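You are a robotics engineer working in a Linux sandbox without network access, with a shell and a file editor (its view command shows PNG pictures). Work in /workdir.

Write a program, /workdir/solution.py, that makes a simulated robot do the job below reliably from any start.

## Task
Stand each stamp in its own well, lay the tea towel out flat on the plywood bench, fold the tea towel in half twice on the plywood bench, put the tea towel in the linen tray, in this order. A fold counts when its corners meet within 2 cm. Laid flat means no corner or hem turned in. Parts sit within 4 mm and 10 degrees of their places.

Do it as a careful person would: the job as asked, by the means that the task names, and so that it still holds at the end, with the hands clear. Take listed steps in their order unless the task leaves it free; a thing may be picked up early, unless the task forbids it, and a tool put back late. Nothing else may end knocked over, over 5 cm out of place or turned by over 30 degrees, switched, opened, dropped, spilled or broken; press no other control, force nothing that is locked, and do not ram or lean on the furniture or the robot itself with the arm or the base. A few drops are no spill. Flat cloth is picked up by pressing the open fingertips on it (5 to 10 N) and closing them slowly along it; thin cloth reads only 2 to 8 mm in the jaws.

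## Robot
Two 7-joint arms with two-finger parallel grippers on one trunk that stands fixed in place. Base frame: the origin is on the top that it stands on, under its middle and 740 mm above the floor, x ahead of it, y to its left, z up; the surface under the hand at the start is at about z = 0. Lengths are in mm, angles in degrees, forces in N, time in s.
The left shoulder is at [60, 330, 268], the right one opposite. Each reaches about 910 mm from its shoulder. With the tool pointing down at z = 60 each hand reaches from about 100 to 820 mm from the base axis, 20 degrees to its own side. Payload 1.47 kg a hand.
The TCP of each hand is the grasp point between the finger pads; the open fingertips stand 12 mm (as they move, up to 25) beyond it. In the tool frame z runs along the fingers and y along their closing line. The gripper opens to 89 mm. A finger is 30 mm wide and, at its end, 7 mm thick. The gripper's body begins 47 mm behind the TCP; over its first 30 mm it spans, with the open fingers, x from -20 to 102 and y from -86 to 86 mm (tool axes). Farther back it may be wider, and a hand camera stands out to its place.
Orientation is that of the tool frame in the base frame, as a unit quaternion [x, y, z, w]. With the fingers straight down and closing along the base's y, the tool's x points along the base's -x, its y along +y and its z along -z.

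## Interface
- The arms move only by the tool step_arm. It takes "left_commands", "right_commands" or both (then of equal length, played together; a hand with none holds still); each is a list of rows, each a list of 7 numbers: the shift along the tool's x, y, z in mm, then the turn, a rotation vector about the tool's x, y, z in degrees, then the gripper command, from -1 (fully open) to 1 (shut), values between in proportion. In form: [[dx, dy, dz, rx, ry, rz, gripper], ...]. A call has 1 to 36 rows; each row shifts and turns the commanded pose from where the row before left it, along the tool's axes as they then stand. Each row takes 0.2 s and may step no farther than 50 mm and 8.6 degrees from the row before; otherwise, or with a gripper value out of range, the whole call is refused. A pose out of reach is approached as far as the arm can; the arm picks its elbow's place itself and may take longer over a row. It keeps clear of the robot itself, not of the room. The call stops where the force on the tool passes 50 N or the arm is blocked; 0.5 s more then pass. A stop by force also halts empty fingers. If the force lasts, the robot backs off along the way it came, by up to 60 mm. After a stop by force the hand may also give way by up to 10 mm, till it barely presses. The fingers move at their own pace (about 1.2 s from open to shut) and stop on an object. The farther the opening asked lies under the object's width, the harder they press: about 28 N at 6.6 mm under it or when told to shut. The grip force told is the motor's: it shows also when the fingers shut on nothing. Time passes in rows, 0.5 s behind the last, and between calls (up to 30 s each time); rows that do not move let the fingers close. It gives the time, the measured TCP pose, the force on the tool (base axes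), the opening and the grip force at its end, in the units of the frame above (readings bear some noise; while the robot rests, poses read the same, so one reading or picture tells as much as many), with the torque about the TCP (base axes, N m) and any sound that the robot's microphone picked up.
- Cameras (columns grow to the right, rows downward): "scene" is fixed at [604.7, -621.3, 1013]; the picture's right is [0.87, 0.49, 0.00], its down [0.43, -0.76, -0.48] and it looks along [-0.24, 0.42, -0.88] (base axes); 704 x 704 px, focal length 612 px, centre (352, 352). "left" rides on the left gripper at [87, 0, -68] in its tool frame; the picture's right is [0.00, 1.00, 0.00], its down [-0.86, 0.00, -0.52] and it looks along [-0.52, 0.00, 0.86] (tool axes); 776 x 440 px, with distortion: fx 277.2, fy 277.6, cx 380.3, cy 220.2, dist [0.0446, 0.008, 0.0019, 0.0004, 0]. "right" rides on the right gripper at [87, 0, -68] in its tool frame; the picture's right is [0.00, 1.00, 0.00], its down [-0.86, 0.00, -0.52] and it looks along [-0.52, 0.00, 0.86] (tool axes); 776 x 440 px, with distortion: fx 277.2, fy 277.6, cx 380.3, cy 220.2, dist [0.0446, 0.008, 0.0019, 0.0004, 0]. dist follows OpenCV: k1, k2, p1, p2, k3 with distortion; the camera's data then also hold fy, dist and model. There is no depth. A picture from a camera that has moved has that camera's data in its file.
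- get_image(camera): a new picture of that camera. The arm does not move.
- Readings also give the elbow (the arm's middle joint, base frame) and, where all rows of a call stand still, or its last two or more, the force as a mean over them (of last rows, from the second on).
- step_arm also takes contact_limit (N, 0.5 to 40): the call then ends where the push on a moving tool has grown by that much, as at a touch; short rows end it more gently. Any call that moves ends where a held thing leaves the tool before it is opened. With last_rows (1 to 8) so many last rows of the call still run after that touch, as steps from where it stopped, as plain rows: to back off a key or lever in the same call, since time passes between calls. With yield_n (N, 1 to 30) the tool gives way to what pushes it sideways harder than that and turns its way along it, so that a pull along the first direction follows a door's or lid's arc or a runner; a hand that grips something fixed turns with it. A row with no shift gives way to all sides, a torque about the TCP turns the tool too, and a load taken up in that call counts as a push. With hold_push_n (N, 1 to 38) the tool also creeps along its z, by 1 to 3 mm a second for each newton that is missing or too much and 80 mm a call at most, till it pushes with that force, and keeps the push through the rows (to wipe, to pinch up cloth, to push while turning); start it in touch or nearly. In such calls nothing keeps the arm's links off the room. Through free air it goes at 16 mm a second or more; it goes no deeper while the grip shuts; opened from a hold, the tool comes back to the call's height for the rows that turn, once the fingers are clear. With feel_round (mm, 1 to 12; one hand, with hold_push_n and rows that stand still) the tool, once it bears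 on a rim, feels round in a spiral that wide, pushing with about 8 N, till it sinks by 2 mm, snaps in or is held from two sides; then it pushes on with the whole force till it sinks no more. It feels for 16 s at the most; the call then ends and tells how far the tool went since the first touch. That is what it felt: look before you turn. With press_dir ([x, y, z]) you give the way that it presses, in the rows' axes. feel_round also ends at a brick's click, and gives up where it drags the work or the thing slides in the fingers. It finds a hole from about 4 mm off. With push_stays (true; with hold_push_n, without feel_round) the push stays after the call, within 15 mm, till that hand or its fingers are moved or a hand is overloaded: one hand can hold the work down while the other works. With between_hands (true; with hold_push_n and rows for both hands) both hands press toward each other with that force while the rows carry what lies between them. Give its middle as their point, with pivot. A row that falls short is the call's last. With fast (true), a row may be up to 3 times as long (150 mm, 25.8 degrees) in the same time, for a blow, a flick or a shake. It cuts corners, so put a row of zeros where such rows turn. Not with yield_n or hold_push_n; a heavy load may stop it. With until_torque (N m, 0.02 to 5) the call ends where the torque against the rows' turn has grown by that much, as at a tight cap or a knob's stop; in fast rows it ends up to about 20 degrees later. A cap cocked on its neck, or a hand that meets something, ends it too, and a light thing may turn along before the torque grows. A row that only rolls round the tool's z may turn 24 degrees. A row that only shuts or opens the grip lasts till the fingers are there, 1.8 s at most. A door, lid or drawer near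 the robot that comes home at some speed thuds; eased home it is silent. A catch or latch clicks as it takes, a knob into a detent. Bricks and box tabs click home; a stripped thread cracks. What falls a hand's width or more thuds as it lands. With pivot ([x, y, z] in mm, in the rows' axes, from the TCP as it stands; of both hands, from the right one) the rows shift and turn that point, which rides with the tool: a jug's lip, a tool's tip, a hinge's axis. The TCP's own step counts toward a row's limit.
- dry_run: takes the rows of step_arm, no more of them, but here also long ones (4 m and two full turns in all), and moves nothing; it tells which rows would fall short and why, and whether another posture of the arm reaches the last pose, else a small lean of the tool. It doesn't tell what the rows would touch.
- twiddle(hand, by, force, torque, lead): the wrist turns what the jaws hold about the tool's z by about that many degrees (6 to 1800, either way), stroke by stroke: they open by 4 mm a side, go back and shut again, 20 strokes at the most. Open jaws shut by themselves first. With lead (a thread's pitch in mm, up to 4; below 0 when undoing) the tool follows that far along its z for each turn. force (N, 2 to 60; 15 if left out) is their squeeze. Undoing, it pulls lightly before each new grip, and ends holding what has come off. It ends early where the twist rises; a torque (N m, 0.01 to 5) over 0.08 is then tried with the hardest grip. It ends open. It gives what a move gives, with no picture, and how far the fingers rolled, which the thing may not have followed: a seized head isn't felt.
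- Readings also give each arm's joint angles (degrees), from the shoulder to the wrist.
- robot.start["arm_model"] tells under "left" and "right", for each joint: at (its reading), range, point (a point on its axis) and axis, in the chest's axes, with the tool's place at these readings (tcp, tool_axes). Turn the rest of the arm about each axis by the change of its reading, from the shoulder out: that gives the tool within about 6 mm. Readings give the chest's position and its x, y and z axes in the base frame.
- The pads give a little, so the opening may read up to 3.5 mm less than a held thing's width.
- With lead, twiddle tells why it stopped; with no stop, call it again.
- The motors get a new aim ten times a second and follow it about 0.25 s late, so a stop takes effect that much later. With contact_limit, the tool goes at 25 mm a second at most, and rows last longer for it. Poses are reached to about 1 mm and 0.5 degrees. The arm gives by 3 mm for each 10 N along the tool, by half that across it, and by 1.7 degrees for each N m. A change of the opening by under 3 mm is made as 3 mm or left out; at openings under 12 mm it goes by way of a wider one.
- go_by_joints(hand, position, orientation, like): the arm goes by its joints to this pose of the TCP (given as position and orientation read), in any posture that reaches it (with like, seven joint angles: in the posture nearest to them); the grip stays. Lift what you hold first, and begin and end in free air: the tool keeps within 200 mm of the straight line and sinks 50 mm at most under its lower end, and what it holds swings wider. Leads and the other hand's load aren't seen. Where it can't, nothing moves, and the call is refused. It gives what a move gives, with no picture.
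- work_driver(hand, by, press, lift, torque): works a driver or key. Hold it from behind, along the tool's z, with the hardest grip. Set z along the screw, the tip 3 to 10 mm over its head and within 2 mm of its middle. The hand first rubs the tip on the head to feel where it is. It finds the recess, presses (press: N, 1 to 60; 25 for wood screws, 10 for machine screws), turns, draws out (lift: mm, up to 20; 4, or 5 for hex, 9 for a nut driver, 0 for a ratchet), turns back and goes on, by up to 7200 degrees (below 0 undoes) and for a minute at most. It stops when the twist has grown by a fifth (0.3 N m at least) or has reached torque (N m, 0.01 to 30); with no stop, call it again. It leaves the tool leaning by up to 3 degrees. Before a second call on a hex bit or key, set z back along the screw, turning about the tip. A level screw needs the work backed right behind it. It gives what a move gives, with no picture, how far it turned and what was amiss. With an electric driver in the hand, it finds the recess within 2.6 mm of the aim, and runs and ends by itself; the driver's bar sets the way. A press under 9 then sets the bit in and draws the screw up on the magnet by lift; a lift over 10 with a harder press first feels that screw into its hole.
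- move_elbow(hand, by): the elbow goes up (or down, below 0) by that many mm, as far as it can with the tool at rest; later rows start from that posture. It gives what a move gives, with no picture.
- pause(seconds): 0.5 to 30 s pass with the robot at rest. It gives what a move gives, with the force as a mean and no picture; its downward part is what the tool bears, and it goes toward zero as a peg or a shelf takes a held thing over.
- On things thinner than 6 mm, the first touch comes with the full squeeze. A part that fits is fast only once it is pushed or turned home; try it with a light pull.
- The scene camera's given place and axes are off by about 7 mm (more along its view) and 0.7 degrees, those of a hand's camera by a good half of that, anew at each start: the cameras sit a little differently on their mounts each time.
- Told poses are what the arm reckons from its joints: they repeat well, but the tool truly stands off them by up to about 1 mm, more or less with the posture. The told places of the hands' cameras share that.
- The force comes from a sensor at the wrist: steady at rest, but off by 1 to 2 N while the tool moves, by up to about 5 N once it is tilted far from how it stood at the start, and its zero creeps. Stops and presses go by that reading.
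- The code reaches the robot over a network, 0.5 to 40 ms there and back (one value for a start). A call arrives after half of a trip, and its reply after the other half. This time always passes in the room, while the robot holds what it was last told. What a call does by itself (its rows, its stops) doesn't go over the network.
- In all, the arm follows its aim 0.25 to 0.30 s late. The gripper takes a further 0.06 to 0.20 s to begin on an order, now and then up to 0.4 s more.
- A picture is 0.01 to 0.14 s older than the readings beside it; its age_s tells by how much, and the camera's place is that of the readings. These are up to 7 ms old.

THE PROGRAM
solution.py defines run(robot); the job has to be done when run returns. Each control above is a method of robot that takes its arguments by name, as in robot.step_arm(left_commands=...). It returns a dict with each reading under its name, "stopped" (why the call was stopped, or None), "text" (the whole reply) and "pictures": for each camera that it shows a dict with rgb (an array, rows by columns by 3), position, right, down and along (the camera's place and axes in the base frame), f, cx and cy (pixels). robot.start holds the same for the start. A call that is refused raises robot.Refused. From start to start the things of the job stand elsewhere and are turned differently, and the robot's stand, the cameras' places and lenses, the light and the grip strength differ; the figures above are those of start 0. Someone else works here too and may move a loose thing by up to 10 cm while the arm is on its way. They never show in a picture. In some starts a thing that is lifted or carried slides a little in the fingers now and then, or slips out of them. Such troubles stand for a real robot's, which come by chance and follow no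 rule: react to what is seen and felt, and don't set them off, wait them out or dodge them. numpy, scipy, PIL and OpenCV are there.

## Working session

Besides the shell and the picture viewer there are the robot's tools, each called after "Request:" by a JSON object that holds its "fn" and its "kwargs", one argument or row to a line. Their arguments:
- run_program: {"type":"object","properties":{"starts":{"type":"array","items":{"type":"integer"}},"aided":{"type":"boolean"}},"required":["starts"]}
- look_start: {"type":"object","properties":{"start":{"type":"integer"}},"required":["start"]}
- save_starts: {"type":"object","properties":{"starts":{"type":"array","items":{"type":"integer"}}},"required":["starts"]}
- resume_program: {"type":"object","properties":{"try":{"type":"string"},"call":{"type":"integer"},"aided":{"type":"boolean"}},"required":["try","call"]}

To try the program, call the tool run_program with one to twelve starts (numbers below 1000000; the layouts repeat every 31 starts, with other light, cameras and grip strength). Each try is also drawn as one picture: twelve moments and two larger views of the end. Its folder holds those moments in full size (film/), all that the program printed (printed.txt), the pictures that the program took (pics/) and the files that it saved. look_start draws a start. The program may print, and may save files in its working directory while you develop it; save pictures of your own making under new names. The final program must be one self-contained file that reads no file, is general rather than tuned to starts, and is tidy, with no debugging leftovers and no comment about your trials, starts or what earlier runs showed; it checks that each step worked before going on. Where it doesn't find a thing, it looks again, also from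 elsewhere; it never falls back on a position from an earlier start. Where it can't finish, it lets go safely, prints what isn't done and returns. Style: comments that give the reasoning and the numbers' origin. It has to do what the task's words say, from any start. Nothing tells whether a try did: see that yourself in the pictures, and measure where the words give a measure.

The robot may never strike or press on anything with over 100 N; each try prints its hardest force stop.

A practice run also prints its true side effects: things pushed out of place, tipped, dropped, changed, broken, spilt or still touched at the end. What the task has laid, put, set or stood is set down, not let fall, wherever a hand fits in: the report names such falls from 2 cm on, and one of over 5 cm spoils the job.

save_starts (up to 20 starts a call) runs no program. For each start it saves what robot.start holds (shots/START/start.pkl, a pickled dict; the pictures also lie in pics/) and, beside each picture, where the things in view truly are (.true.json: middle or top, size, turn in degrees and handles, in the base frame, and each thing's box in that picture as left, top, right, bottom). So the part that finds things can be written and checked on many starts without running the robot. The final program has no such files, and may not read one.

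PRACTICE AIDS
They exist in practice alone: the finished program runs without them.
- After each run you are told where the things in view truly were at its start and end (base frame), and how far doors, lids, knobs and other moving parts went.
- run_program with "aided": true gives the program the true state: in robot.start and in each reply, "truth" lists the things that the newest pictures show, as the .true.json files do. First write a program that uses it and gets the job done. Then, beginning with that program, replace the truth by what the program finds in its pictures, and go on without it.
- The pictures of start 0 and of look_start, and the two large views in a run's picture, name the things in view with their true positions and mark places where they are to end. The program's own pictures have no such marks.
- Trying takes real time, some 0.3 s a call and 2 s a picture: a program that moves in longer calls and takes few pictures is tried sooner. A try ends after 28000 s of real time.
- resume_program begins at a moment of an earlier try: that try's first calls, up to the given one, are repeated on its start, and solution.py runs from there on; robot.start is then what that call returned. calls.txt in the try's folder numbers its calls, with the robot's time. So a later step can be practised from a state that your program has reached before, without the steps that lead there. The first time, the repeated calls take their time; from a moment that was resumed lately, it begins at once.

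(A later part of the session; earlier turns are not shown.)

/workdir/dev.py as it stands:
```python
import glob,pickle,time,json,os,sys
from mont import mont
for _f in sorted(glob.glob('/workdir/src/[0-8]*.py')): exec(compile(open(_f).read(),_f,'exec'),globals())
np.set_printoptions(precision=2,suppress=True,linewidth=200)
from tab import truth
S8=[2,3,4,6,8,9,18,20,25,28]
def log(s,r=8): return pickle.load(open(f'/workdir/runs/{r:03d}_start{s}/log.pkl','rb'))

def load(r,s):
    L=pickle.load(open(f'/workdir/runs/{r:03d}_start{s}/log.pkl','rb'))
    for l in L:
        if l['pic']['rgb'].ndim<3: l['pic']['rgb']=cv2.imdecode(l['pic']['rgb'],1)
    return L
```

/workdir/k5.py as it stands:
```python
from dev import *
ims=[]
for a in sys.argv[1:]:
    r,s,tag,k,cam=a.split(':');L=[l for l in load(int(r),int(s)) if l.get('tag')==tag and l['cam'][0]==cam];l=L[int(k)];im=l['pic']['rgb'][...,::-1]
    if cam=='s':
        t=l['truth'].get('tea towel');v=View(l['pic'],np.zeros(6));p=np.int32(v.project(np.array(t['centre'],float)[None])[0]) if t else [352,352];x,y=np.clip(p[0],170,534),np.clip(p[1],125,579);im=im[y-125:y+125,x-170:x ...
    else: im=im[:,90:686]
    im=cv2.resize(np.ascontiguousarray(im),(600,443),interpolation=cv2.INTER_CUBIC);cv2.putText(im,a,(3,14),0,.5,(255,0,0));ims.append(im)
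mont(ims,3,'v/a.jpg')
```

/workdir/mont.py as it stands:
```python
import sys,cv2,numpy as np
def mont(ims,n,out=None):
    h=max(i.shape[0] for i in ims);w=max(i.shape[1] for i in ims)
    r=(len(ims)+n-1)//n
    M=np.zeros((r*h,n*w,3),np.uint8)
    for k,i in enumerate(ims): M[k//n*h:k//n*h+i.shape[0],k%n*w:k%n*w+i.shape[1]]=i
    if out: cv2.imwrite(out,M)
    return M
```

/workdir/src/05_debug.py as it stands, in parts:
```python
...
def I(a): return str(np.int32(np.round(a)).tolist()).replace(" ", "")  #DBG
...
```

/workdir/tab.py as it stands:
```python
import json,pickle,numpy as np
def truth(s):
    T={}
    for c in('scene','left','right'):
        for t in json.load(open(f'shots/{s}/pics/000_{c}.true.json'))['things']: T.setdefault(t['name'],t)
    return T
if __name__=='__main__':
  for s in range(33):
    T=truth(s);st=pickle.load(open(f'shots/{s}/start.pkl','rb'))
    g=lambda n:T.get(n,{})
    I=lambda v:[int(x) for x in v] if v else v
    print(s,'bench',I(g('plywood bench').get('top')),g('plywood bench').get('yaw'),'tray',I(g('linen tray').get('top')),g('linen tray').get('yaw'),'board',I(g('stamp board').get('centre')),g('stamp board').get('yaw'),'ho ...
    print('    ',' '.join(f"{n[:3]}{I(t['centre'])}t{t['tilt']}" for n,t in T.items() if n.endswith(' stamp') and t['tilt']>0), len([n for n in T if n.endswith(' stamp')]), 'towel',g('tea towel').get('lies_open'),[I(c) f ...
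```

View /workdir/v/a.jpg

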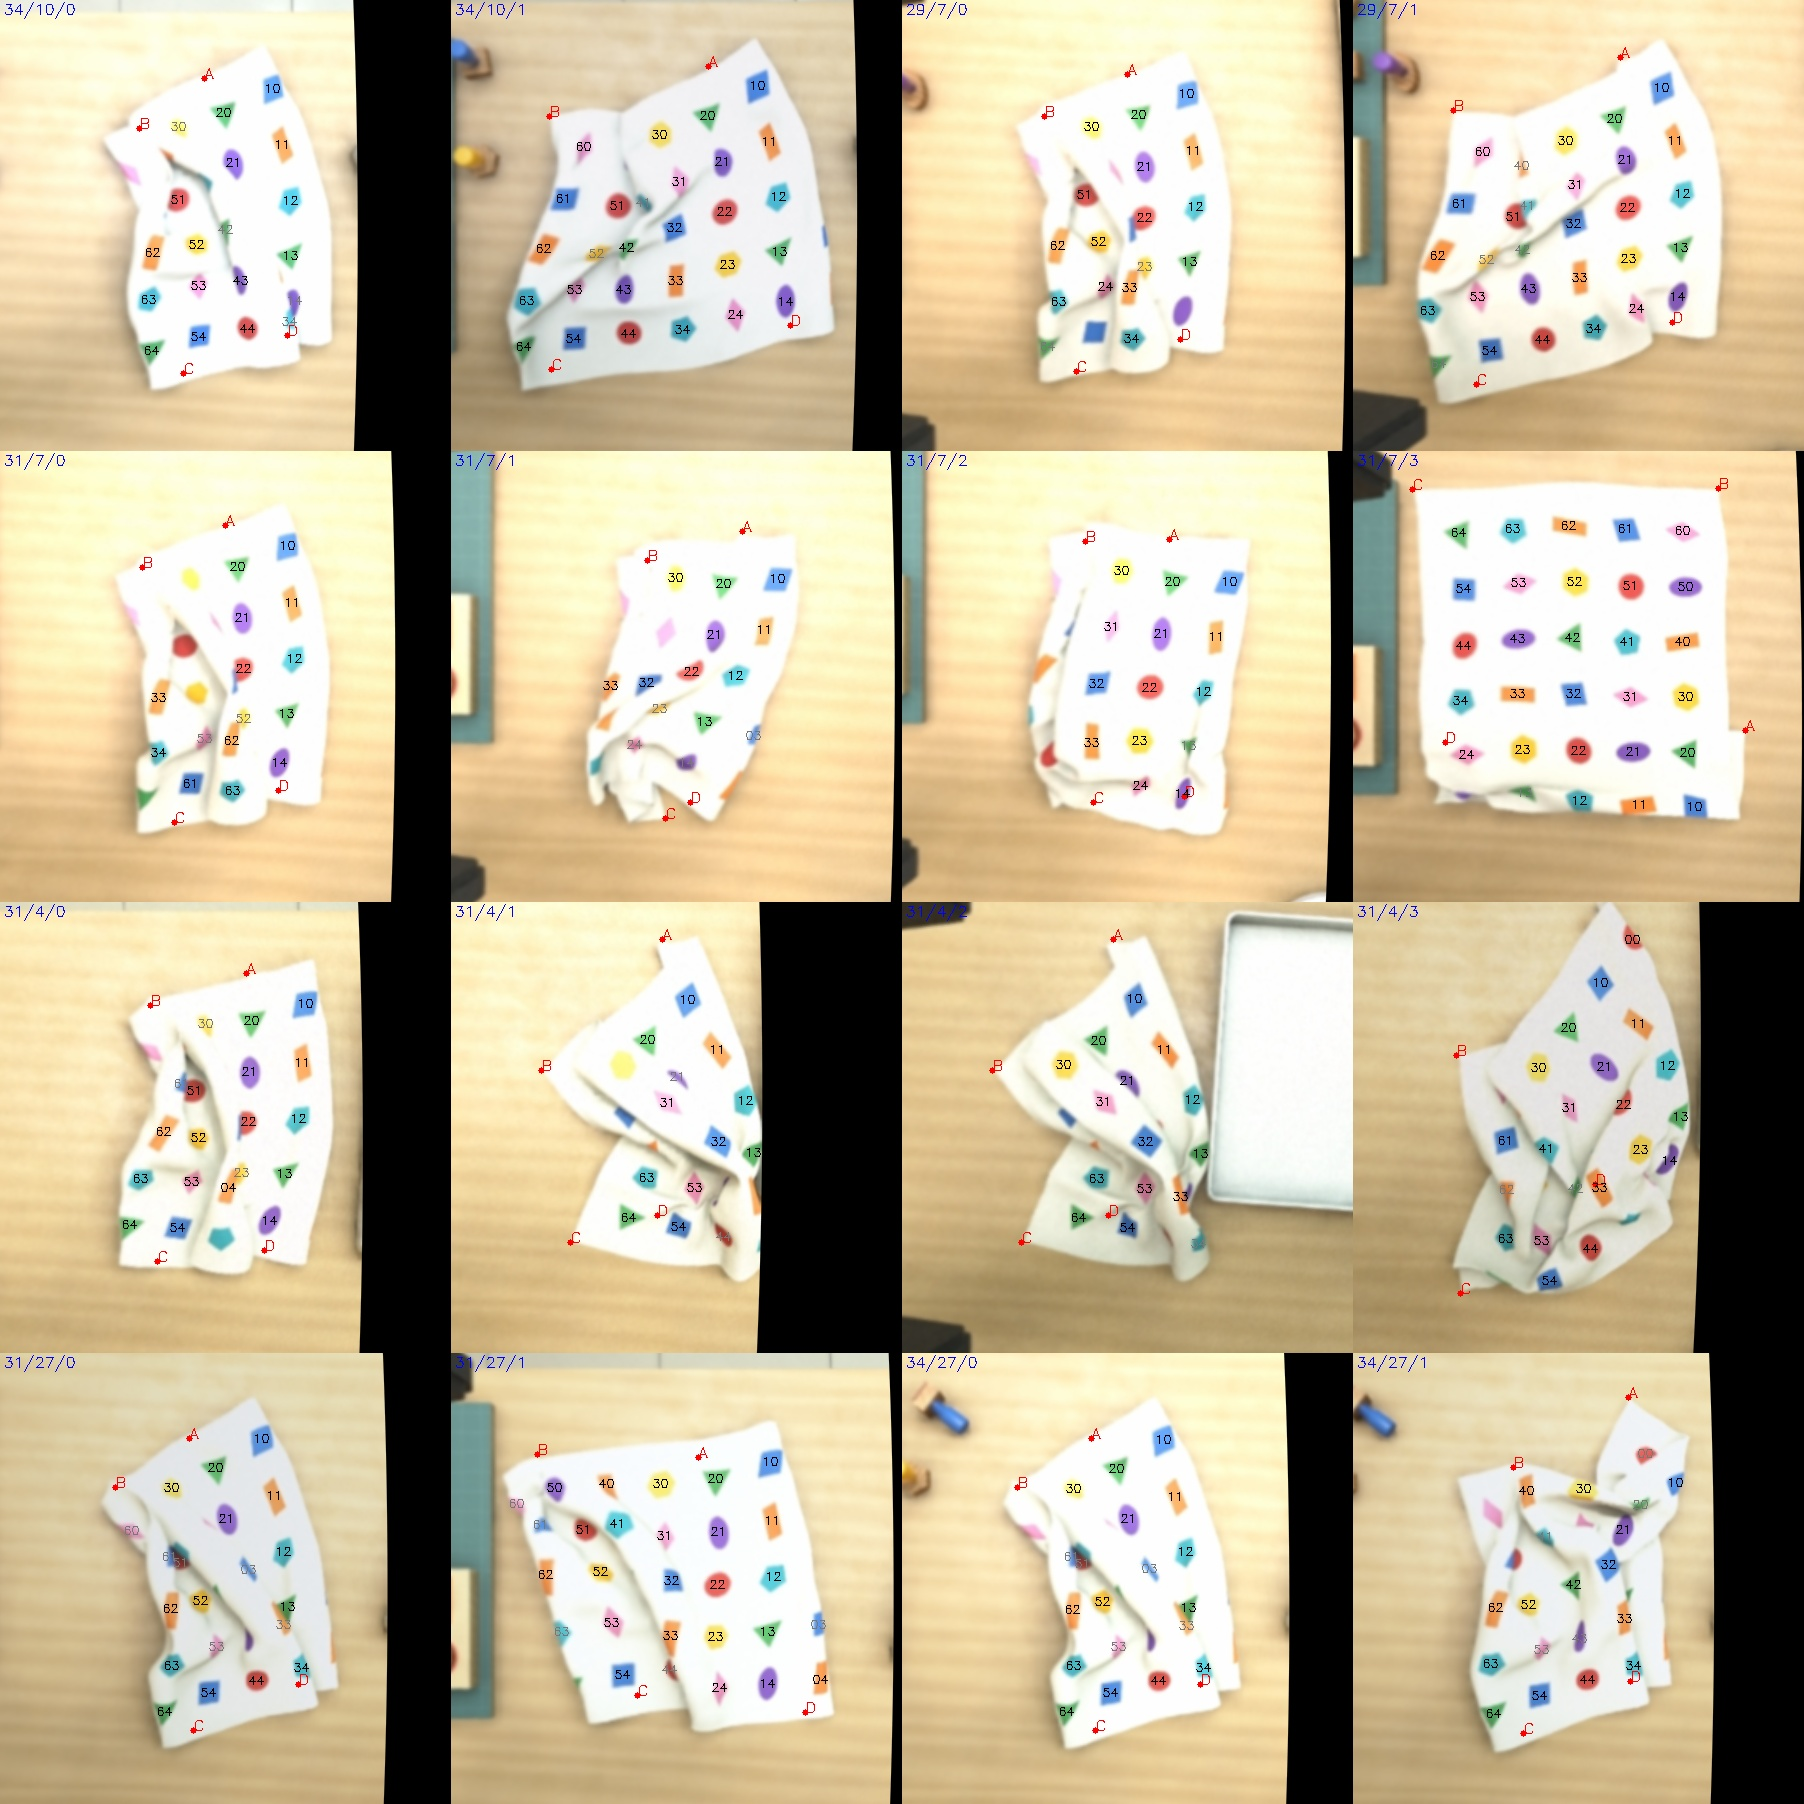

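```bash
cd /workdir; for s in 6 12 18; do echo == $s; grep -n "TROUBLE 1" -m1 -B16 -A4 runs/034_start$s/notes.txt | grep -v "pic \|TRUTH" | cut -c1-330; done
```

```text
== 6
293-EXP jaws l 2.8 [[-6,2,-38],[2,2,-21]]
294-EXP jaws r 2.4 []
295-EXP hold [2.8, 2.4]
296-     t 467.1 #214 l[466.8, -6.5, 158.9, -270.0, 55.1, 0.1] w2.4 F[0.1, -5.1, 0.3] E[158, 302, 547] r[466.7, -206.6, 158.6, -90.1, 55.0, -0.1] w2.0 F[-0.9, 5.6, -0.2] E[134, -348, 556] 
297-EXP hold [2.4, 2.0]
300-EXP apex 6 [[-289,22],[-289,-196]] true [[1,-8],[1,210]]
301-     t 471.4 #216 l[300.1, 10.7, 74.7, -300.8, 42.7, -21.9] w2.4 F[0.0, -7.0, 0.3] E[92, 295, 561] r[300.2, -184.6, 74.3, -59.5, 42.7, 21.8] w2.0 F[-0.5, 7.2, -0.1] E[42, -302, 563] 
302-EXP hold [2.4, 2.0]
305-EXP lay 24 over 0 [5,-5] (3, '[1,-13]') 471.4
306-     t 478.2 #218 l[271.5, 10.6, 42.9, -334.7, 23.3, -39.9] w2.4 F[0.3, -3.8, 0.2] E[-121, 113, 363] r[269.6, -183.7, 37.7, -20.9, 19.9, 41.3] w2.0 F[-0.7, 4.4, 0.7] E[52, -538, 480] 
307-     short time: 478.2 left_position: [271.5, 10.6, 42.9] left_orientation: [-0.269, 0.883, -0.368, -0.112] left_force: [0.3, -3.8, 0.2] left_torque: [-0.04, 0.03, -0.02] left_gripper_width: 2.4 left_gripper_for
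308-     t 479.2 #219 l[271.6, 10.4, 42.9, -334.7, 23.0, -39.9] w2.4 F[0.0, -4.7, 0.1] E[-122, 114, 363] r[269.9, -184.2, 37.7, -21.3, 19.6, 41.2] w2.0 F[-1.3, 4.7, 0.9] E[50, -541, 478] 
309:TROUBLE 1 the left arm fell short 479.2
312-     t 481.8 #221 l[271.7, 10.1, 43.0, -334.7, 23.0, -39.9] w39.6 F[-0.1, -0.4, 0.2] E[-121, 115, 363] r[269.8, -184.0, 37.8, -21.3, 19.7, 41.3] w40.0 F[-0.7, 1.4, 1.6] E[50, -542, 475] 
313-     t 484.2 #222 l[271.4, 41.7, 143.8, -334.7, 23.1, -39.8] w39.6 F[0.1, -0.3, 0.3] E[-144, 125, 339] r[270.1, -215.5, 138.8, -21.3, 19.6, 41.3] w40.0 F[-0.5, 1.2, -0.2] E[-118, -520, 412] 
== 12
294-EXP jaws l 2.4 [[-7,1,-39],[-4,0,-24]]
295-EXP jaws r 1.6 []
296-EXP hold [2.4, 1.6]
297-     t 462.9 #212 l[468.2, -6.4, 158.9, -270.0, 55.0, 0.1] w2.4 F[-0.9, -4.6, 0.3] E[157, 297, 546] r[468.3, -206.3, 158.8, -90.0, 55.1, 0.0] w1.1 F[0.8, 5.2, -0.8] E[135, -343, 554] 
298-EXP hold [2.4, 1.1]
301-EXP apex 6 [[-287,22],[-293,-192]] true [[6,4],[4,207]]
302-     t 467.3 #214 l[294.8, 11.4, 74.9, -300.8, 42.8, -22.0] w2.4 F[-1.2, -7.3, 0.3] E[90, 297, 562] r[290.1, -183.3, 74.6, -59.3, 42.8, 22.0] w1.1 F[0.9, 8.1, -0.6] E[31, -317, 564] 
303-EXP hold [2.4, 1.1]
306-EXP lay 32 over -2 [2,-6] (3, '[-1,-12]') 467.3
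307-     t 473.1 #216 l[281.7, 11.1, 54.1, -323.6, 31.7, -35.3] w2.4 F[-0.5, -4.1, 0.2] E[-44, 156, 486] r[273.9, -181.7, 51.2, -33.2, 29.1, 36.4] w1.1 F[1.1, 5.3, -0.1] E[33, -543, 474] 
308-     short time: 473.1 left_position: [281.7, 11.1, 54.1] left_orientation: [-0.365, 0.845, -0.358, -0.156] left_force: [-0.5, -4.1, 0.2] left_torque: [-0.28, -0.04, 0.02] left_gripper_width: 2.4 left_gripper_fo
309-     t 473.9 #217 l[281.7, 10.9, 54.1, -323.7, 31.7, -35.1] w2.4 F[-0.5, -4.8, 0.2] E[-44, 156, 486] r[274.4, -182.1, 50.6, -33.2, 29.0, 36.4] w1.1 F[0.8, 5.5, 0.0] E[34, -543, 475] 
310:TROUBLE 1 the left arm fell short 473.9
313-     t 476.2 #219 l[281.8, 10.6, 54.2, -323.8, 31.7, -35.2] w39.7 F[-0.6, 1.4, 0.0] E[-43, 155, 486] r[274.2, -182.0, 50.6, -33.1, 29.0, 36.6] w39.2 F[0.3, -0.4, -0.2] E[32, -544, 473] 
314-     t 477.0 #220 l[282.4, 13.0, 56.3, -322.8, 31.5, -34.4] w39.7 F[-0.3, 1.3, 0.2] E[-47, 157, 486] r[276.4, -195.2, 60.7, -33.7, 28.4, 35.8] w39.2 F[0.8, -0.6, -0.4] E[2, -536, 474] 
== 18
318-EXP jaws l 2.8 [[-2,1,-30],[-3,2,-26]]
319-EXP jaws r 2.3 []
320-EXP hold [2.8, 2.3]
321-     t 498.2 #230 l[467.8, 60.1, 159.1, -270.1, 55.2, 0.1] w2.3 F[-0.1, -10.1, 1.6] E[143, 308, 553] r[468.0, -143.0, 158.8, -90.0, 55.1, -0.1] w2.3 F[-1.3, 10.5, 0.1] E[136, -337, 556] 
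322-EXP hold [2.3, 2.3]
325-EXP apex 6 [[-287,61],[-290,-148]] true [[6,1],[8,184]]
326-     t 502.6 #232 l[287.0, 54.9, 75.1, -300.8, 42.8, -22.1] w2.3 F[-0.5, -13.7, 1.8] E[66, 314, 564] r[284.6, -142.0, 74.7, -59.2, 42.9, 22.0] w2.3 F[-0.8, 14.0, 0.5] E[26, -291, 561] 
327-EXP hold [2.3, 2.3]
330-EXP lay 40 over 1 [5,-3] (3, '[1,10]') 502.6
331-     t 506.6 #234 l[282.9, 51.7, 67.2, -311.2, 38.3, -28.2] w2.3 F[-1.0, -14.4, 1.3] E[68, 306, 565] r[277.3, -141.1, 61.1, -43.3, 35.6, 31.8] w2.8 F[-0.6, 14.2, 0.7] E[85, -521, 495] 
332-     short time: 506.6 left_position: [282.9, 51.7, 67.2] left_orientation: [-0.451, 0.801, -0.341, -0.195] left_force: [-1.0, -14.4, 1.3] left_torque: [-0.21, -0.04, -0.04] left_gripper_width: 2.3 left_gripper_
333-     t 507.6 #235 l[282.2, 54.8, 65.3, -312.8, 37.4, -29.1] w2.3 F[-0.7, -17.1, 1.7] E[45, 278, 561] r[278.9, -141.8, 62.3, -43.0, 35.4, 31.4] w2.3 F[-0.8, 17.5, 0.5] E[82, -517, 498] 
334:TROUBLE 1 the left arm fell short 507.6
337-     t 510.5 #237 l[282.3, 53.9, 65.6, -312.8, 37.5, -29.1] w39.6 F[-0.4, 0.5, 1.9] E[42, 273, 560] r[279.0, -141.4, 62.3, -43.0, 35.5, 31.5] w39.6 F[-1.5, -0.2, 0.3] E[85, -519, 496] 
338-     t 512.9 #238 l[283.1, 93.6, 164.5, -311.2, 36.8, -27.9] w39.6 F[0.2, 0.4, 1.3] E[-103, 267, 508] r[280.5, -177.0, 161.9, -44.3, 34.7, 30.4] w39.6 F[-1.4, -0.2, 0.2] E[-90, -483, 474] 
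```

```bash
cd /workdir; for s in 17 0; do echo == $s; grep -n "TROUBLE 2" -m1 -B22 -A12 runs/034_start$s/notes.txt | grep -v "pic \|TRUTH" | cut -c1-330; done; echo == 10;  grep -n "TROUBLE 0 the left" -m1 -B12 -A4 runs/034_start10/notes.txt | grep -v "pic \|TRUTH" | cut -c1-330; echo == 0b; grep -n "TROUBLE 2 the left arm fell" -m1 -B12 -A4 runs/034_start0/notes.txt | grep -v "pic \|TRUTH" | cut -c1-330
```

```text
== 17
247-     elbow right -57 [201.0, -424.9, 512.0] [206.9, -400.0, 517.2] [-1.   2.  -2.2  0.1  0.2 -0.2  0. ] 380.3
248-     t 384.5 #175 l[390.7, -43.4, 74.7, -300.7, 42.8, -21.9] w2.4 F[-0.4, -5.2, -0.7] E[173, 275, 537] r[387.4, -237.5, 74.3, -59.3, 42.7, 21.9] w1.5 F[0.1, 6.5, -0.3] E[123, -345, 559] 
249-EXP hold [2.4, 1.5]
252-EXP lay 32 over 0 [2,-1] (3, '[0,-9]') 384.5
253-     t 389.9 #177 l[368.7, -42.9, 34.1, -341.8, 17.4, -42.2] w2.4 F[-0.5, -2.5, 0.2] E[294, 396, 440] r[365.6, -237.2, 34.1, -18.3, 17.3, 42.1] w1.5 F[-0.2, 2.9, 1.6] E[94, -541, 474] 
254-EXP hold [2.4, 1.5]
257-EXP laid [13, 7, 37, 35, 38, 31]
260-     t 391.5 #180 l[373.3, -49.6, 40.4, -341.7, 17.3, -42.1] w23.7 F[-0.4, 0.9, -0.4] E[291, 392, 445] r[370.1, -230.7, 40.2, -18.3, 17.3, 42.1] w23.7 F[-0.1, 0.5, -0.5] E[95, -542, 474] 
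261-     t 393.8 #181 l[373.3, -18.3, 71.4, -341.7, 17.3, -42.0] w23.7 F[-0.1, 0.6, -0.5] E[259, 428, 466] r[370.1, -262.1, 71.2, -18.4, 17.3, 42.1] w23.7 F[-0.1, 0.4, -0.6] E[36, -565, 449] 
262-     elbow left 182 [259.0, 428.1, 466.0] [257.8, 424.8, 468.9] [ 0.2  0.6 -0.4  0.1 -0.   0.2  0. ] 395.0
263-     elbow right -230 [36.0, -565.1, 449.0] [52.2, -531.1, 487.0] [ 0.2 -0.9 -0.5 -0.1 -0.1 -0.1  0. ] 396.1
264-     t 397.7 #184 l[373.4, -18.1, 141.2, -341.6, 17.3, -42.0] w23.7 F[-0.4, 0.4, -0.6] E[202, 439, 506] r[370.0, -262.3, 141.1, -18.4, 17.2, 42.0] w23.7 F[-0.1, 0.4, -0.5] E[-7, -551, 454] 
267-EXP F2 D [-1,7,-1] A [4,15,8] B [3,-3,7] MAX 18
268-     t 398.6 #186 l[373.2, -18.4, 154.4, -341.6, 17.3, -41.8] w23.7 F[-0.4, 0.6, -0.7] E[192, 441, 510] stopped in row 2 (left hand): the arm was blocked; the commanded pose is now the measured one
269:TROUBLE 2 stopped in row 2 (left hand): the arm was blocked; the commanded pose is now the measured one 398.6
272-     t 399.6 #188 l[370.6, -21.0, 160.6, -342.2, 17.2, -42.1] w23.7 F[-0.1, 0.8, -0.5] E[189, 441, 512] stopped in row 2 (left hand): the arm was blocked; the commanded pose is now the measured one
273-TROUBLE 2 stopped in row 2 (left hand): the arm was blocked; the commanded pose is now the measured one 399.6
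276-     t 400.6 #190 l[367.3, -24.5, 169.3, -342.6, 17.0, -42.4] w23.7 F[-0.2, 0.8, -0.5] E[183, 443, 513] stopped in row 2 (left hand): the arm was blocked; the commanded pose is now the measured one
277-TROUBLE 2 stopped in row 2 (left hand): the arm was blocked; the commanded pose is now the measured one 400.6
280-     t 401.6 #192 r[370.1, -262.4, 179.8, -18.4, 17.2, 42.0] w23.7 F[0.0, 0.2, -0.6] E[-24, -551, 447] 
281-EXP unwound right [-16.9, -26.5, -0.3, 117.2, -0.1, 89.3, 2.9]
== 0
296-EXP lay 24 over -13 [-13,-14] (3, '[-13,-9]') 451.0
297-     t 458.1 #207 l[322.5, 58.0, 34.3, -341.8, 17.3, -42.2] w2.3 F[-0.2, -5.2, -1.4] E[237, 489, 447] r[322.9, -136.5, 34.3, -18.2, 17.4, 42.2] w1.6 F[-0.6, 6.0, 0.8] E[154, -525, 471] 
298-EXP hold [2.3, 1.6]
301-EXP laid [12, 3, 42, 37, 43, 36]
304-     t 459.7 #210 l[326.9, 51.6, 40.7, -341.8, 17.3, -42.1] w23.6 F[-0.3, -0.2, -2.0] E[235, 481, 455] r[327.6, -129.9, 40.4, -18.2, 17.3, 42.2] w24.5 F[-0.3, 0.8, 0.2] E[156, -519, 475] 
305-     t 462.1 #211 l[326.9, 83.1, 71.5, -341.8, 17.3, -42.0] w23.6 F[-0.2, -0.4, -1.9] E[169, 507, 480] r[327.5, -161.3, 71.3, -18.2, 17.2, 42.1] w24.5 F[-0.5, 1.0, 0.1] E[83, -541, 475] 
306-     elbow left 199 [169.7, 507.0, 480.0] [171.0, 507.1, 480.0] [ 0.2  1.5 -1.   0.1 -0.   0.3  0. ] 463.0
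307-     elbow right -211 [83.0, -541.9, 475.0] [85.0, -513.9, 500.0] [ 0.1 -0.9 -0.6  0.1 -0.2 -0.1  0. ] 464.2
308-     t 466.2 #214 l[327.1, 83.3, 141.3, -341.7, 17.3, -41.9] w23.6 F[-0.2, -0.2, -2.0] E[105, 539, 474] r[327.4, -161.5, 141.2, -18.3, 17.2, 42.1] w24.5 F[-0.1, 0.9, 0.0] E[9, -522, 490] 
311-EXP F2 D [-1,4,-1] A [-8,18,4] B [-6,1,4] MAX 20
312-     t 467.3 #216 r[327.6, -161.7, 180.1, -18.3, 17.1, 42.1] w24.5 F[-0.2, 0.8, 0.2] E[-19, -522, 479] 
313-EXP unwound right [-16.7, -26.6, -0.5, 117.2, -0.1, 89.3, 2.7]
314-     t 471.0 #217 r[380.1, -429.9, 380.4, -199.9, -0.0, -0.1] w24.5 F[-0.3, 0.5, -0.1] E[-20, -306, 554] 
315-     t 472.5 #218 r[379.9, -430.1, 380.0, -200.0, -0.0, -0.0] w88.7 F[-0.1, 0.1, 0.1] E[-20, -306, 553] 
316-     t 474.2 #219 l[327.8, 70.5, 153.2, -341.7, 17.3, -41.7] w23.6 F[-0.2, -0.3, -1.8] E[111, 533, 478] stopped in row 2 (left hand): the arm was blocked (forearm on something outside); the commanded pose is now the measured one
317:TROUBLE 2 stopped in row 2 (left hand): the arm was blocked (forearm on something outside); the commanded pose is now the measured 474.2
320-     t 475.3 #221 l[327.8, 70.6, 180.0, -341.7, 17.3, -41.7] w23.6 F[-0.3, -0.4, -1.9] E[93, 542, 473] 
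321-EXP unwound left [17.5, -23.8, 0.4, 128.2, 0.0, 75.5, -42.2]
322-     t 478.5 #222 l[400.1, 220.2, 300.3, -240.0, -0.0, -0.3] w23.6 F[0.8, 0.3, 0.7] E[-7, 350, 557] 
323-     t 479.5 #223 l[400.0, 220.0, 299.9, -240.0, 0.0, 0.1] w73.3 F[0.1, 0.2, 0.2] E[-6, 350, 558] 
324-     t 481.6 #224 l[452.9, -11.0, 340.0, -270.0, 16.0, 0.0] w88.7 F[0.2, 0.0, -0.3] E[104, 298, 561] 
327-     t 485.6 #226 l[399.9, 220.1, 299.9, -240.0, 0.0, 0.0] w88.7 F[0.4, 0.0, 0.3] E[-5, 355, 557] 
328-     t 489.4 #227 r[395.8, -29.6, 52.7, -178.0, -0.0, 0.0] w79.2 F[0.1, 0.2, 0.0] E[180, -285, 536] 
== 10
249-EXP hold [2.0, 2.0]
252-EXP apex 10 [[-23,41],[-27,-267]] true [[-2,-1],[-2,2]]
253-     t 402.6 #185 l[489.0, 39.6, 119.9, -266.7, 52.0, 2.7] w2.0 F[0.5, -3.6, 0.0] E[190, 321, 536] r[484.7, -261.9, 119.6, -93.3, 52.0, -2.6] w2.0 F[0.9, 2.9, 0.3] E[166, -388, 540] 
254-EXP hold [2.0, 2.0]
257-EXP lay 11 over -17 [-27,-7] (5, '[-18,2]') 402.6
258-     t 408.8 #187 l[585.7, 39.6, 48.2, -179.9, 1.1, 44.4] w1.6 F[7.2, 1.9, 21.8] E[271, 295, 475] r[570.6, -260.9, 31.6, -179.9, 0.1, -44.9] w2.0 F[0.9, 2.1, 0.5] E[257, -396, 481] 
259-     short time: 408.8 left_position: [585.7, 39.6, 48.2] left_orientation: [0.926, -0.003, 0.009, 0.378] left_force: [7.2, 1.9, 21.8] left_torque: [0.37, 0.33, -0.36] left_gripper_width: 1.6 left_gripper_force:
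260-     t 409.8 #188 l[586.8, 42.0, 45.6, -180.0, 0.7, 44.3] w1.6 F[15.3, 6.6, 38.5] E[272, 296, 473] r[571.3, -260.3, 32.7, -179.8, -0.3, -45.0] w2.0 F[0.6, 3.6, 0.4] E[258, -397, 479] 
261:TROUBLE 0 the left arm fell short 409.8
264-     t 412.3 #190 l[586.8, 41.9, 45.4, -180.0, 0.7, 44.3] w40.0 F[0.6, 0.4, 0.2] E[273, 296, 473] r[571.6, -260.0, 32.9, -179.8, -0.2, -45.0] w40.0 F[1.2, -0.3, 2.8] E[257, -395, 480] 
265-     t 414.7 #191 l[567.2, 66.7, 117.2, -180.0, -0.9, 45.5] w40.0 F[0.8, 0.4, 0.1] E[226, 311, 512] r[571.0, -293.9, 133.6, -180.0, -0.1, -45.0] w40.0 F[0.9, -1.1, -0.1] E[211, -389, 518] 
== 0b
369-EXP jaws l 3.6 [[7,3,-32],[-9,5,-31],[-11,2,-39],[-14,3,-41]]
370-EXP jaws r 11.2 []
371-EXP hold [3.6, 11.2]
372-     t 558.1 #258 l[317.2, -287.8, 267.3, -206.8, 36.2, 40.2] w3.6 F[0.9, -4.3, -1.1] E[138, 223, 535] r[350.7, -414.7, 267.4, -122.7, 36.2, -40.3] w8.5 F[-1.6, 5.1, -0.2] E[105, -364, 559] 
373-     t 560.1 #259 l[250.2, -401.0, 267.7, -200.3, 32.7, 41.8] w3.6 F[1.5, -4.8, -1.1] E[96, 141, 495] r[296.2, -524.1, 267.7, -117.7, 32.7, -41.8] w7.9 F[-2.6, 5.3, -0.6] E[131, -395, 549] 
374-EXP hold [3.6, 7.9]
377-EXP overtray [-40. -13.] 0.54
378-     t 562.5 #261 l[238.0, -404.5, 265.4, -199.6, 30.7, 43.6] w3.6 F[0.7, -3.8, -1.3] E[112, 145, 495] r[269.0, -531.3, 266.8, -120.6, 28.7, -45.7] w7.9 F[-1.4, 4.6, -0.2] E[126, -394, 551] 
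379-     short time: 562.5 left_position: [238.0, -404.5, 265.4] left_orientation: [0.866, -0.249, 0.181, 0.395] left_force: [0.7, -3.8, -1.3] left_torque: [-0.29, -0.14, 0.1] left_gripper_width: 3.6 left_gripper_fo
380-     t 563.3 #262 l[238.3, -404.6, 265.5, -199.6, 30.7, 43.6] w3.6 F[1.1, -3.9, -1.2] E[112, 145, 495] r[270.0, -531.4, 267.2, -119.8, 28.5, -45.4] w7.9 F[-1.6, 4.8, -0.5] E[126, -394, 551] 
381:TROUBLE 2 the left arm fell short 563.3
384-     t 567.6 #264 l[237.3, -404.7, 367.2, -269.8, 50.6, -7.9] w3.6 F[-0.3, -1.9, -1.3] E[114, 170, 512] r[255.6, -534.8, 367.7, -90.2, 50.7, 8.1] w5.2 F[-0.4, 2.3, -0.9] E[52, -353, 564] 
385-     t 573.2 #265 l[430.5, 9.1, 367.6, -269.7, 50.6, -7.9] w3.6 F[-0.6, -1.5, -1.4] E[16, 360, 561] r[448.6, -120.7, 368.0, -90.2, 50.7, 8.0] w5.2 F[-0.2, 2.0, -0.1] E[-8, -272, 552] 
```

```bash
cd /workdir; cat ik.py; cat > j1.py <<'E'
from dev import *
for s in (6,17,0,22,1,3):
    for l in load(34,s):
        if l.get('tag') in('check','laid') and l['cam']=='left' and abs(l['now']['left_orientation'][0])<0.75:
            n=l['now'];print(s,l['tag'],I(n['left_position']),I(n['left_joint angles']),I(n['left_elbow']),'|',I(n['right_position']),I(n['right_joint angles']),I(n['right_elbow']))
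import pickle
m=pickle.load(open('shots/0/start.pkl','rb'))['arm_model']['left'];print([j['range'] for j in m['joints']] if 'joints' in m else m)
E
python3 j1.py
```

```text
# offline arm model for the kinematic dummy
import pickle,numpy as np,cv2
M=pickle.load(open('/workdir/shots/0/start.pkl','rb'))['arm_model']
class Arm:
    def __init__(s,h):
        m=M[h];s.q0=np.array(m['at']);s.q=s.q0.copy();s.rg=np.array(m['range']);s.P=np.array(m['point'])+[0,0,268];s.W=np.array(m['axis']);s.W/=np.linalg.norm(s.W,axis=1)[:,None]
        s.rg[3,0]=19;s.t=np.array(m['tcp'])+[0,0,268];s.R=np.array(m['tool_axes']).T
    def fk(s,q):
        R=np.eye(3);t=np.zeros(3);P=[];W=[]
        for p,w,d in zip(s.P,s.W,np.radians(q-s.q0)):
            P.append(R@p+t);W.append(R@w);r=cv2.Rodrigues(w*d)[0];t=t+R@(p-r@p);R=R@r
        return R@s.t+t,R@s.R,np.array(P),np.array(W)
    def go(s,pos,axes,n=12):
        for i in range(n):
            t,R,P,W=s.fk(s.q);e=np.r_[pos-t,200*cv2.Rodrigues(axes@R.T)[0].ravel()]
            J=np.r_[np.cross(W,t-P).T,200*W.T];free=np.ones(7)
            for k in range(2):
                Jf=J*free;dq=Jf.T@np.linalg.solve(Jf@Jf.T+60*np.eye(6),e)
                free=free*~(((s.q>=s.rg[:,1]-1)&(dq>0))|((s.q<=s.rg[:,0]+1)&(dq<0)))
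            s.q=np.clip(s.q+np.clip(np.degrees(dq),-8,8),s.rg[:,0]+1,s.rg[:,1]-1)
            if np.linalg.norm(e)<.3: break
        t,R,P,W=s.fk(s.q);s.elbow=P[3];return np.linalg.norm(pos-t),np.degrees(np.linalg.norm(cv2.Rodrigues(axes@R.T)[0]))
    def raise_elbow(s):
        t0,R0=s.fk(s.q)[:2]
        for i in range(40):
            t,R,P,W=s.fk(s.q);J=np.r_[np.cross(W,t-P).T,200*W.T];n=np.linalg.svd(J)[2][-1];g=sum(n[k]*np.cross(W[k],P[3]-P[k])[2] for k in range(3))
            s.q=s.q+n*np.clip(g/20,-3,3);s.go(t0,R0,3)
6 check [442,99,119] [-5,6,18,140,74,51,-134] [140,321,555] | [431,-205,120] [-14,3,8,143,62,62,-139] [128,-340,558]
6 check [300,10,75] [14,-1,29,155,105,35,-167] [93,296,562] | [300,-184,73] [-20,-14,23,168,74,56,-170] [42,-302,564]
17 check [546,36,120] [-12,26,32,117,62,42,-121] [231,337,511] | [533,-271,119] [-42,23,32,120,45,62,-129] [194,-415,520]
17 check [390,-45,75] [15,16,25,135,94,29,-160] [174,275,537] | [386,-236,73] [-34,3,25,151,60,55,-169] [123,-345,559]
17 laid [368,-42,34] [-27,50,63,147,1,-12,-138] [294,397,440] | [366,-238,33] [-95,42,76,160,3,24,-176] [94,-541,475]
0 check [496,108,120] [-12,14,22,130,67,51,-131] [181,336,540] | [491,-192,120] [-27,13,25,131,58,58,-133] [172,-362,542]
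0 check [352,57,75] [9,1,19,152,90,40,-165] [113,304,560] | [353,-136,75] [-31,-4,44,157,80,50,-167] [94,-308,563]
0 laid [322,59,34] [-54,50,78,164,28,-11,-171] [237,489,447] | [323,-137,34] [102,-44,-99,168,21,4,-177] [154,-525,472]
22 check [547,112,120] [-3,21,11,119,64,55,-128] [215,327,522] | [551,-192,120] [-34,25,34,119,50,55,-125] [211,-396,516]
22 check [397,71,74] [0,7,22,146,83,41,-163] [145,310,553] | [390,-125,74] [-17,4,30,150,76,46,-165] [131,-325,557]
22 laid [375,76,33] [-57,50,67,157,-12,-1,-144] [229,504,441] | [367,-125,34] [-68,44,76,160,24,6,-177] [186,-510,470]
1 check [536,152,119] [-17,20,20,122,60,56,-129] [206,355,526] | [547,-149,120] [-26,24,31,120,55,52,-125] [214,-375,519]
1 check [528,151,120] [-16,18,19,124,61,56,-130] [200,351,530] | [541,-150,120] [-27,23,32,122,55,52,-125] [209,-375,522]
1 check [415,108,73] [2,8,14,145,76,45,-163] [150,315,551] | [406,-96,75] [-20,8,38,146,77,41,-162] [149,-328,552]
1 laid [385,109,33] [-65,50,68,156,-13,5,-147] [204,526,440] | [376,-94,34] [-60,46,75,157,27,2,-175] [214,-493,464]
3 check [497,46,119] [-8,18,27,127,71,44,-128] [195,325,533] | [488,-260,119] [-17,13,4,129,55,67,-137] [174,-361,541]
3 check [346,-53,75] [17,12,29,140,103,27,-164] [154,275,545] | [346,-242,73] [-21,-3,10,158,60,57,-171] [95,-334,564]
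3 laid [317,-52,38] [131,74,-81,149,132,88,-175] [-86,82,343] | [317,-244,34] [70,-49,-104,167,-19,27,-164] [29,-563,451]
{'at': [-28.58, -17.34, 8.94, 129.48, 2.9, 67.68, 158.8], 'range': [[-175.0, 175.0], [-116.0, 118.0], [-175.0, 175.0], [-3.0, 181.0], [-175.0, 175.0], [-95.0, 178.0], [-175.0, 175.0]], 'point': [[60.0, 330.0, 0.0], [60.0, 330.0, 0.0], [-16.7, 288.2, 279.7], [30.7, 304.7, 295.2], [355.0, 426.0, 236.7], [355.0, 426.0, 236.7], [426.0, 453.3, 139.8]], 'axis': [[0.0, 0.0, -1.0], [-0.4784, 0.8781, 0.0], [0.2617, 0.1426, -0.9545], [-0.3424, 0.9384, 0.0463], [-0.8629, -0.3335, 0.3797], [-0.3607, 0.9327, -0.0005], [-0.0004, 0.0004, 1.0]], 'slides': [False, False, False, False, False, False, False], 'tcp': [426.0, 453.3, -10.0], 'tool_axes': [[-1.0, 0.001, -0.0004], [0.001, 1.0, -0.0004], [0.0004, -0.0004, -1.0]]}
```

```bash
cd /workdir; python3 k5.py 34:17:laid:1:s 34:17:laid:1:l 34:17:folded:1:s 34:3:laid:1:s 34:3:laid:1:l 34:3:folded:1:s 34:1:laid:1:s 34:1:laid:1:l 34:1:folded:1:s 34:22:laid:1:s 34:22:laid:1:l 34:22:folded:1:s
```

```text
(no output)
```

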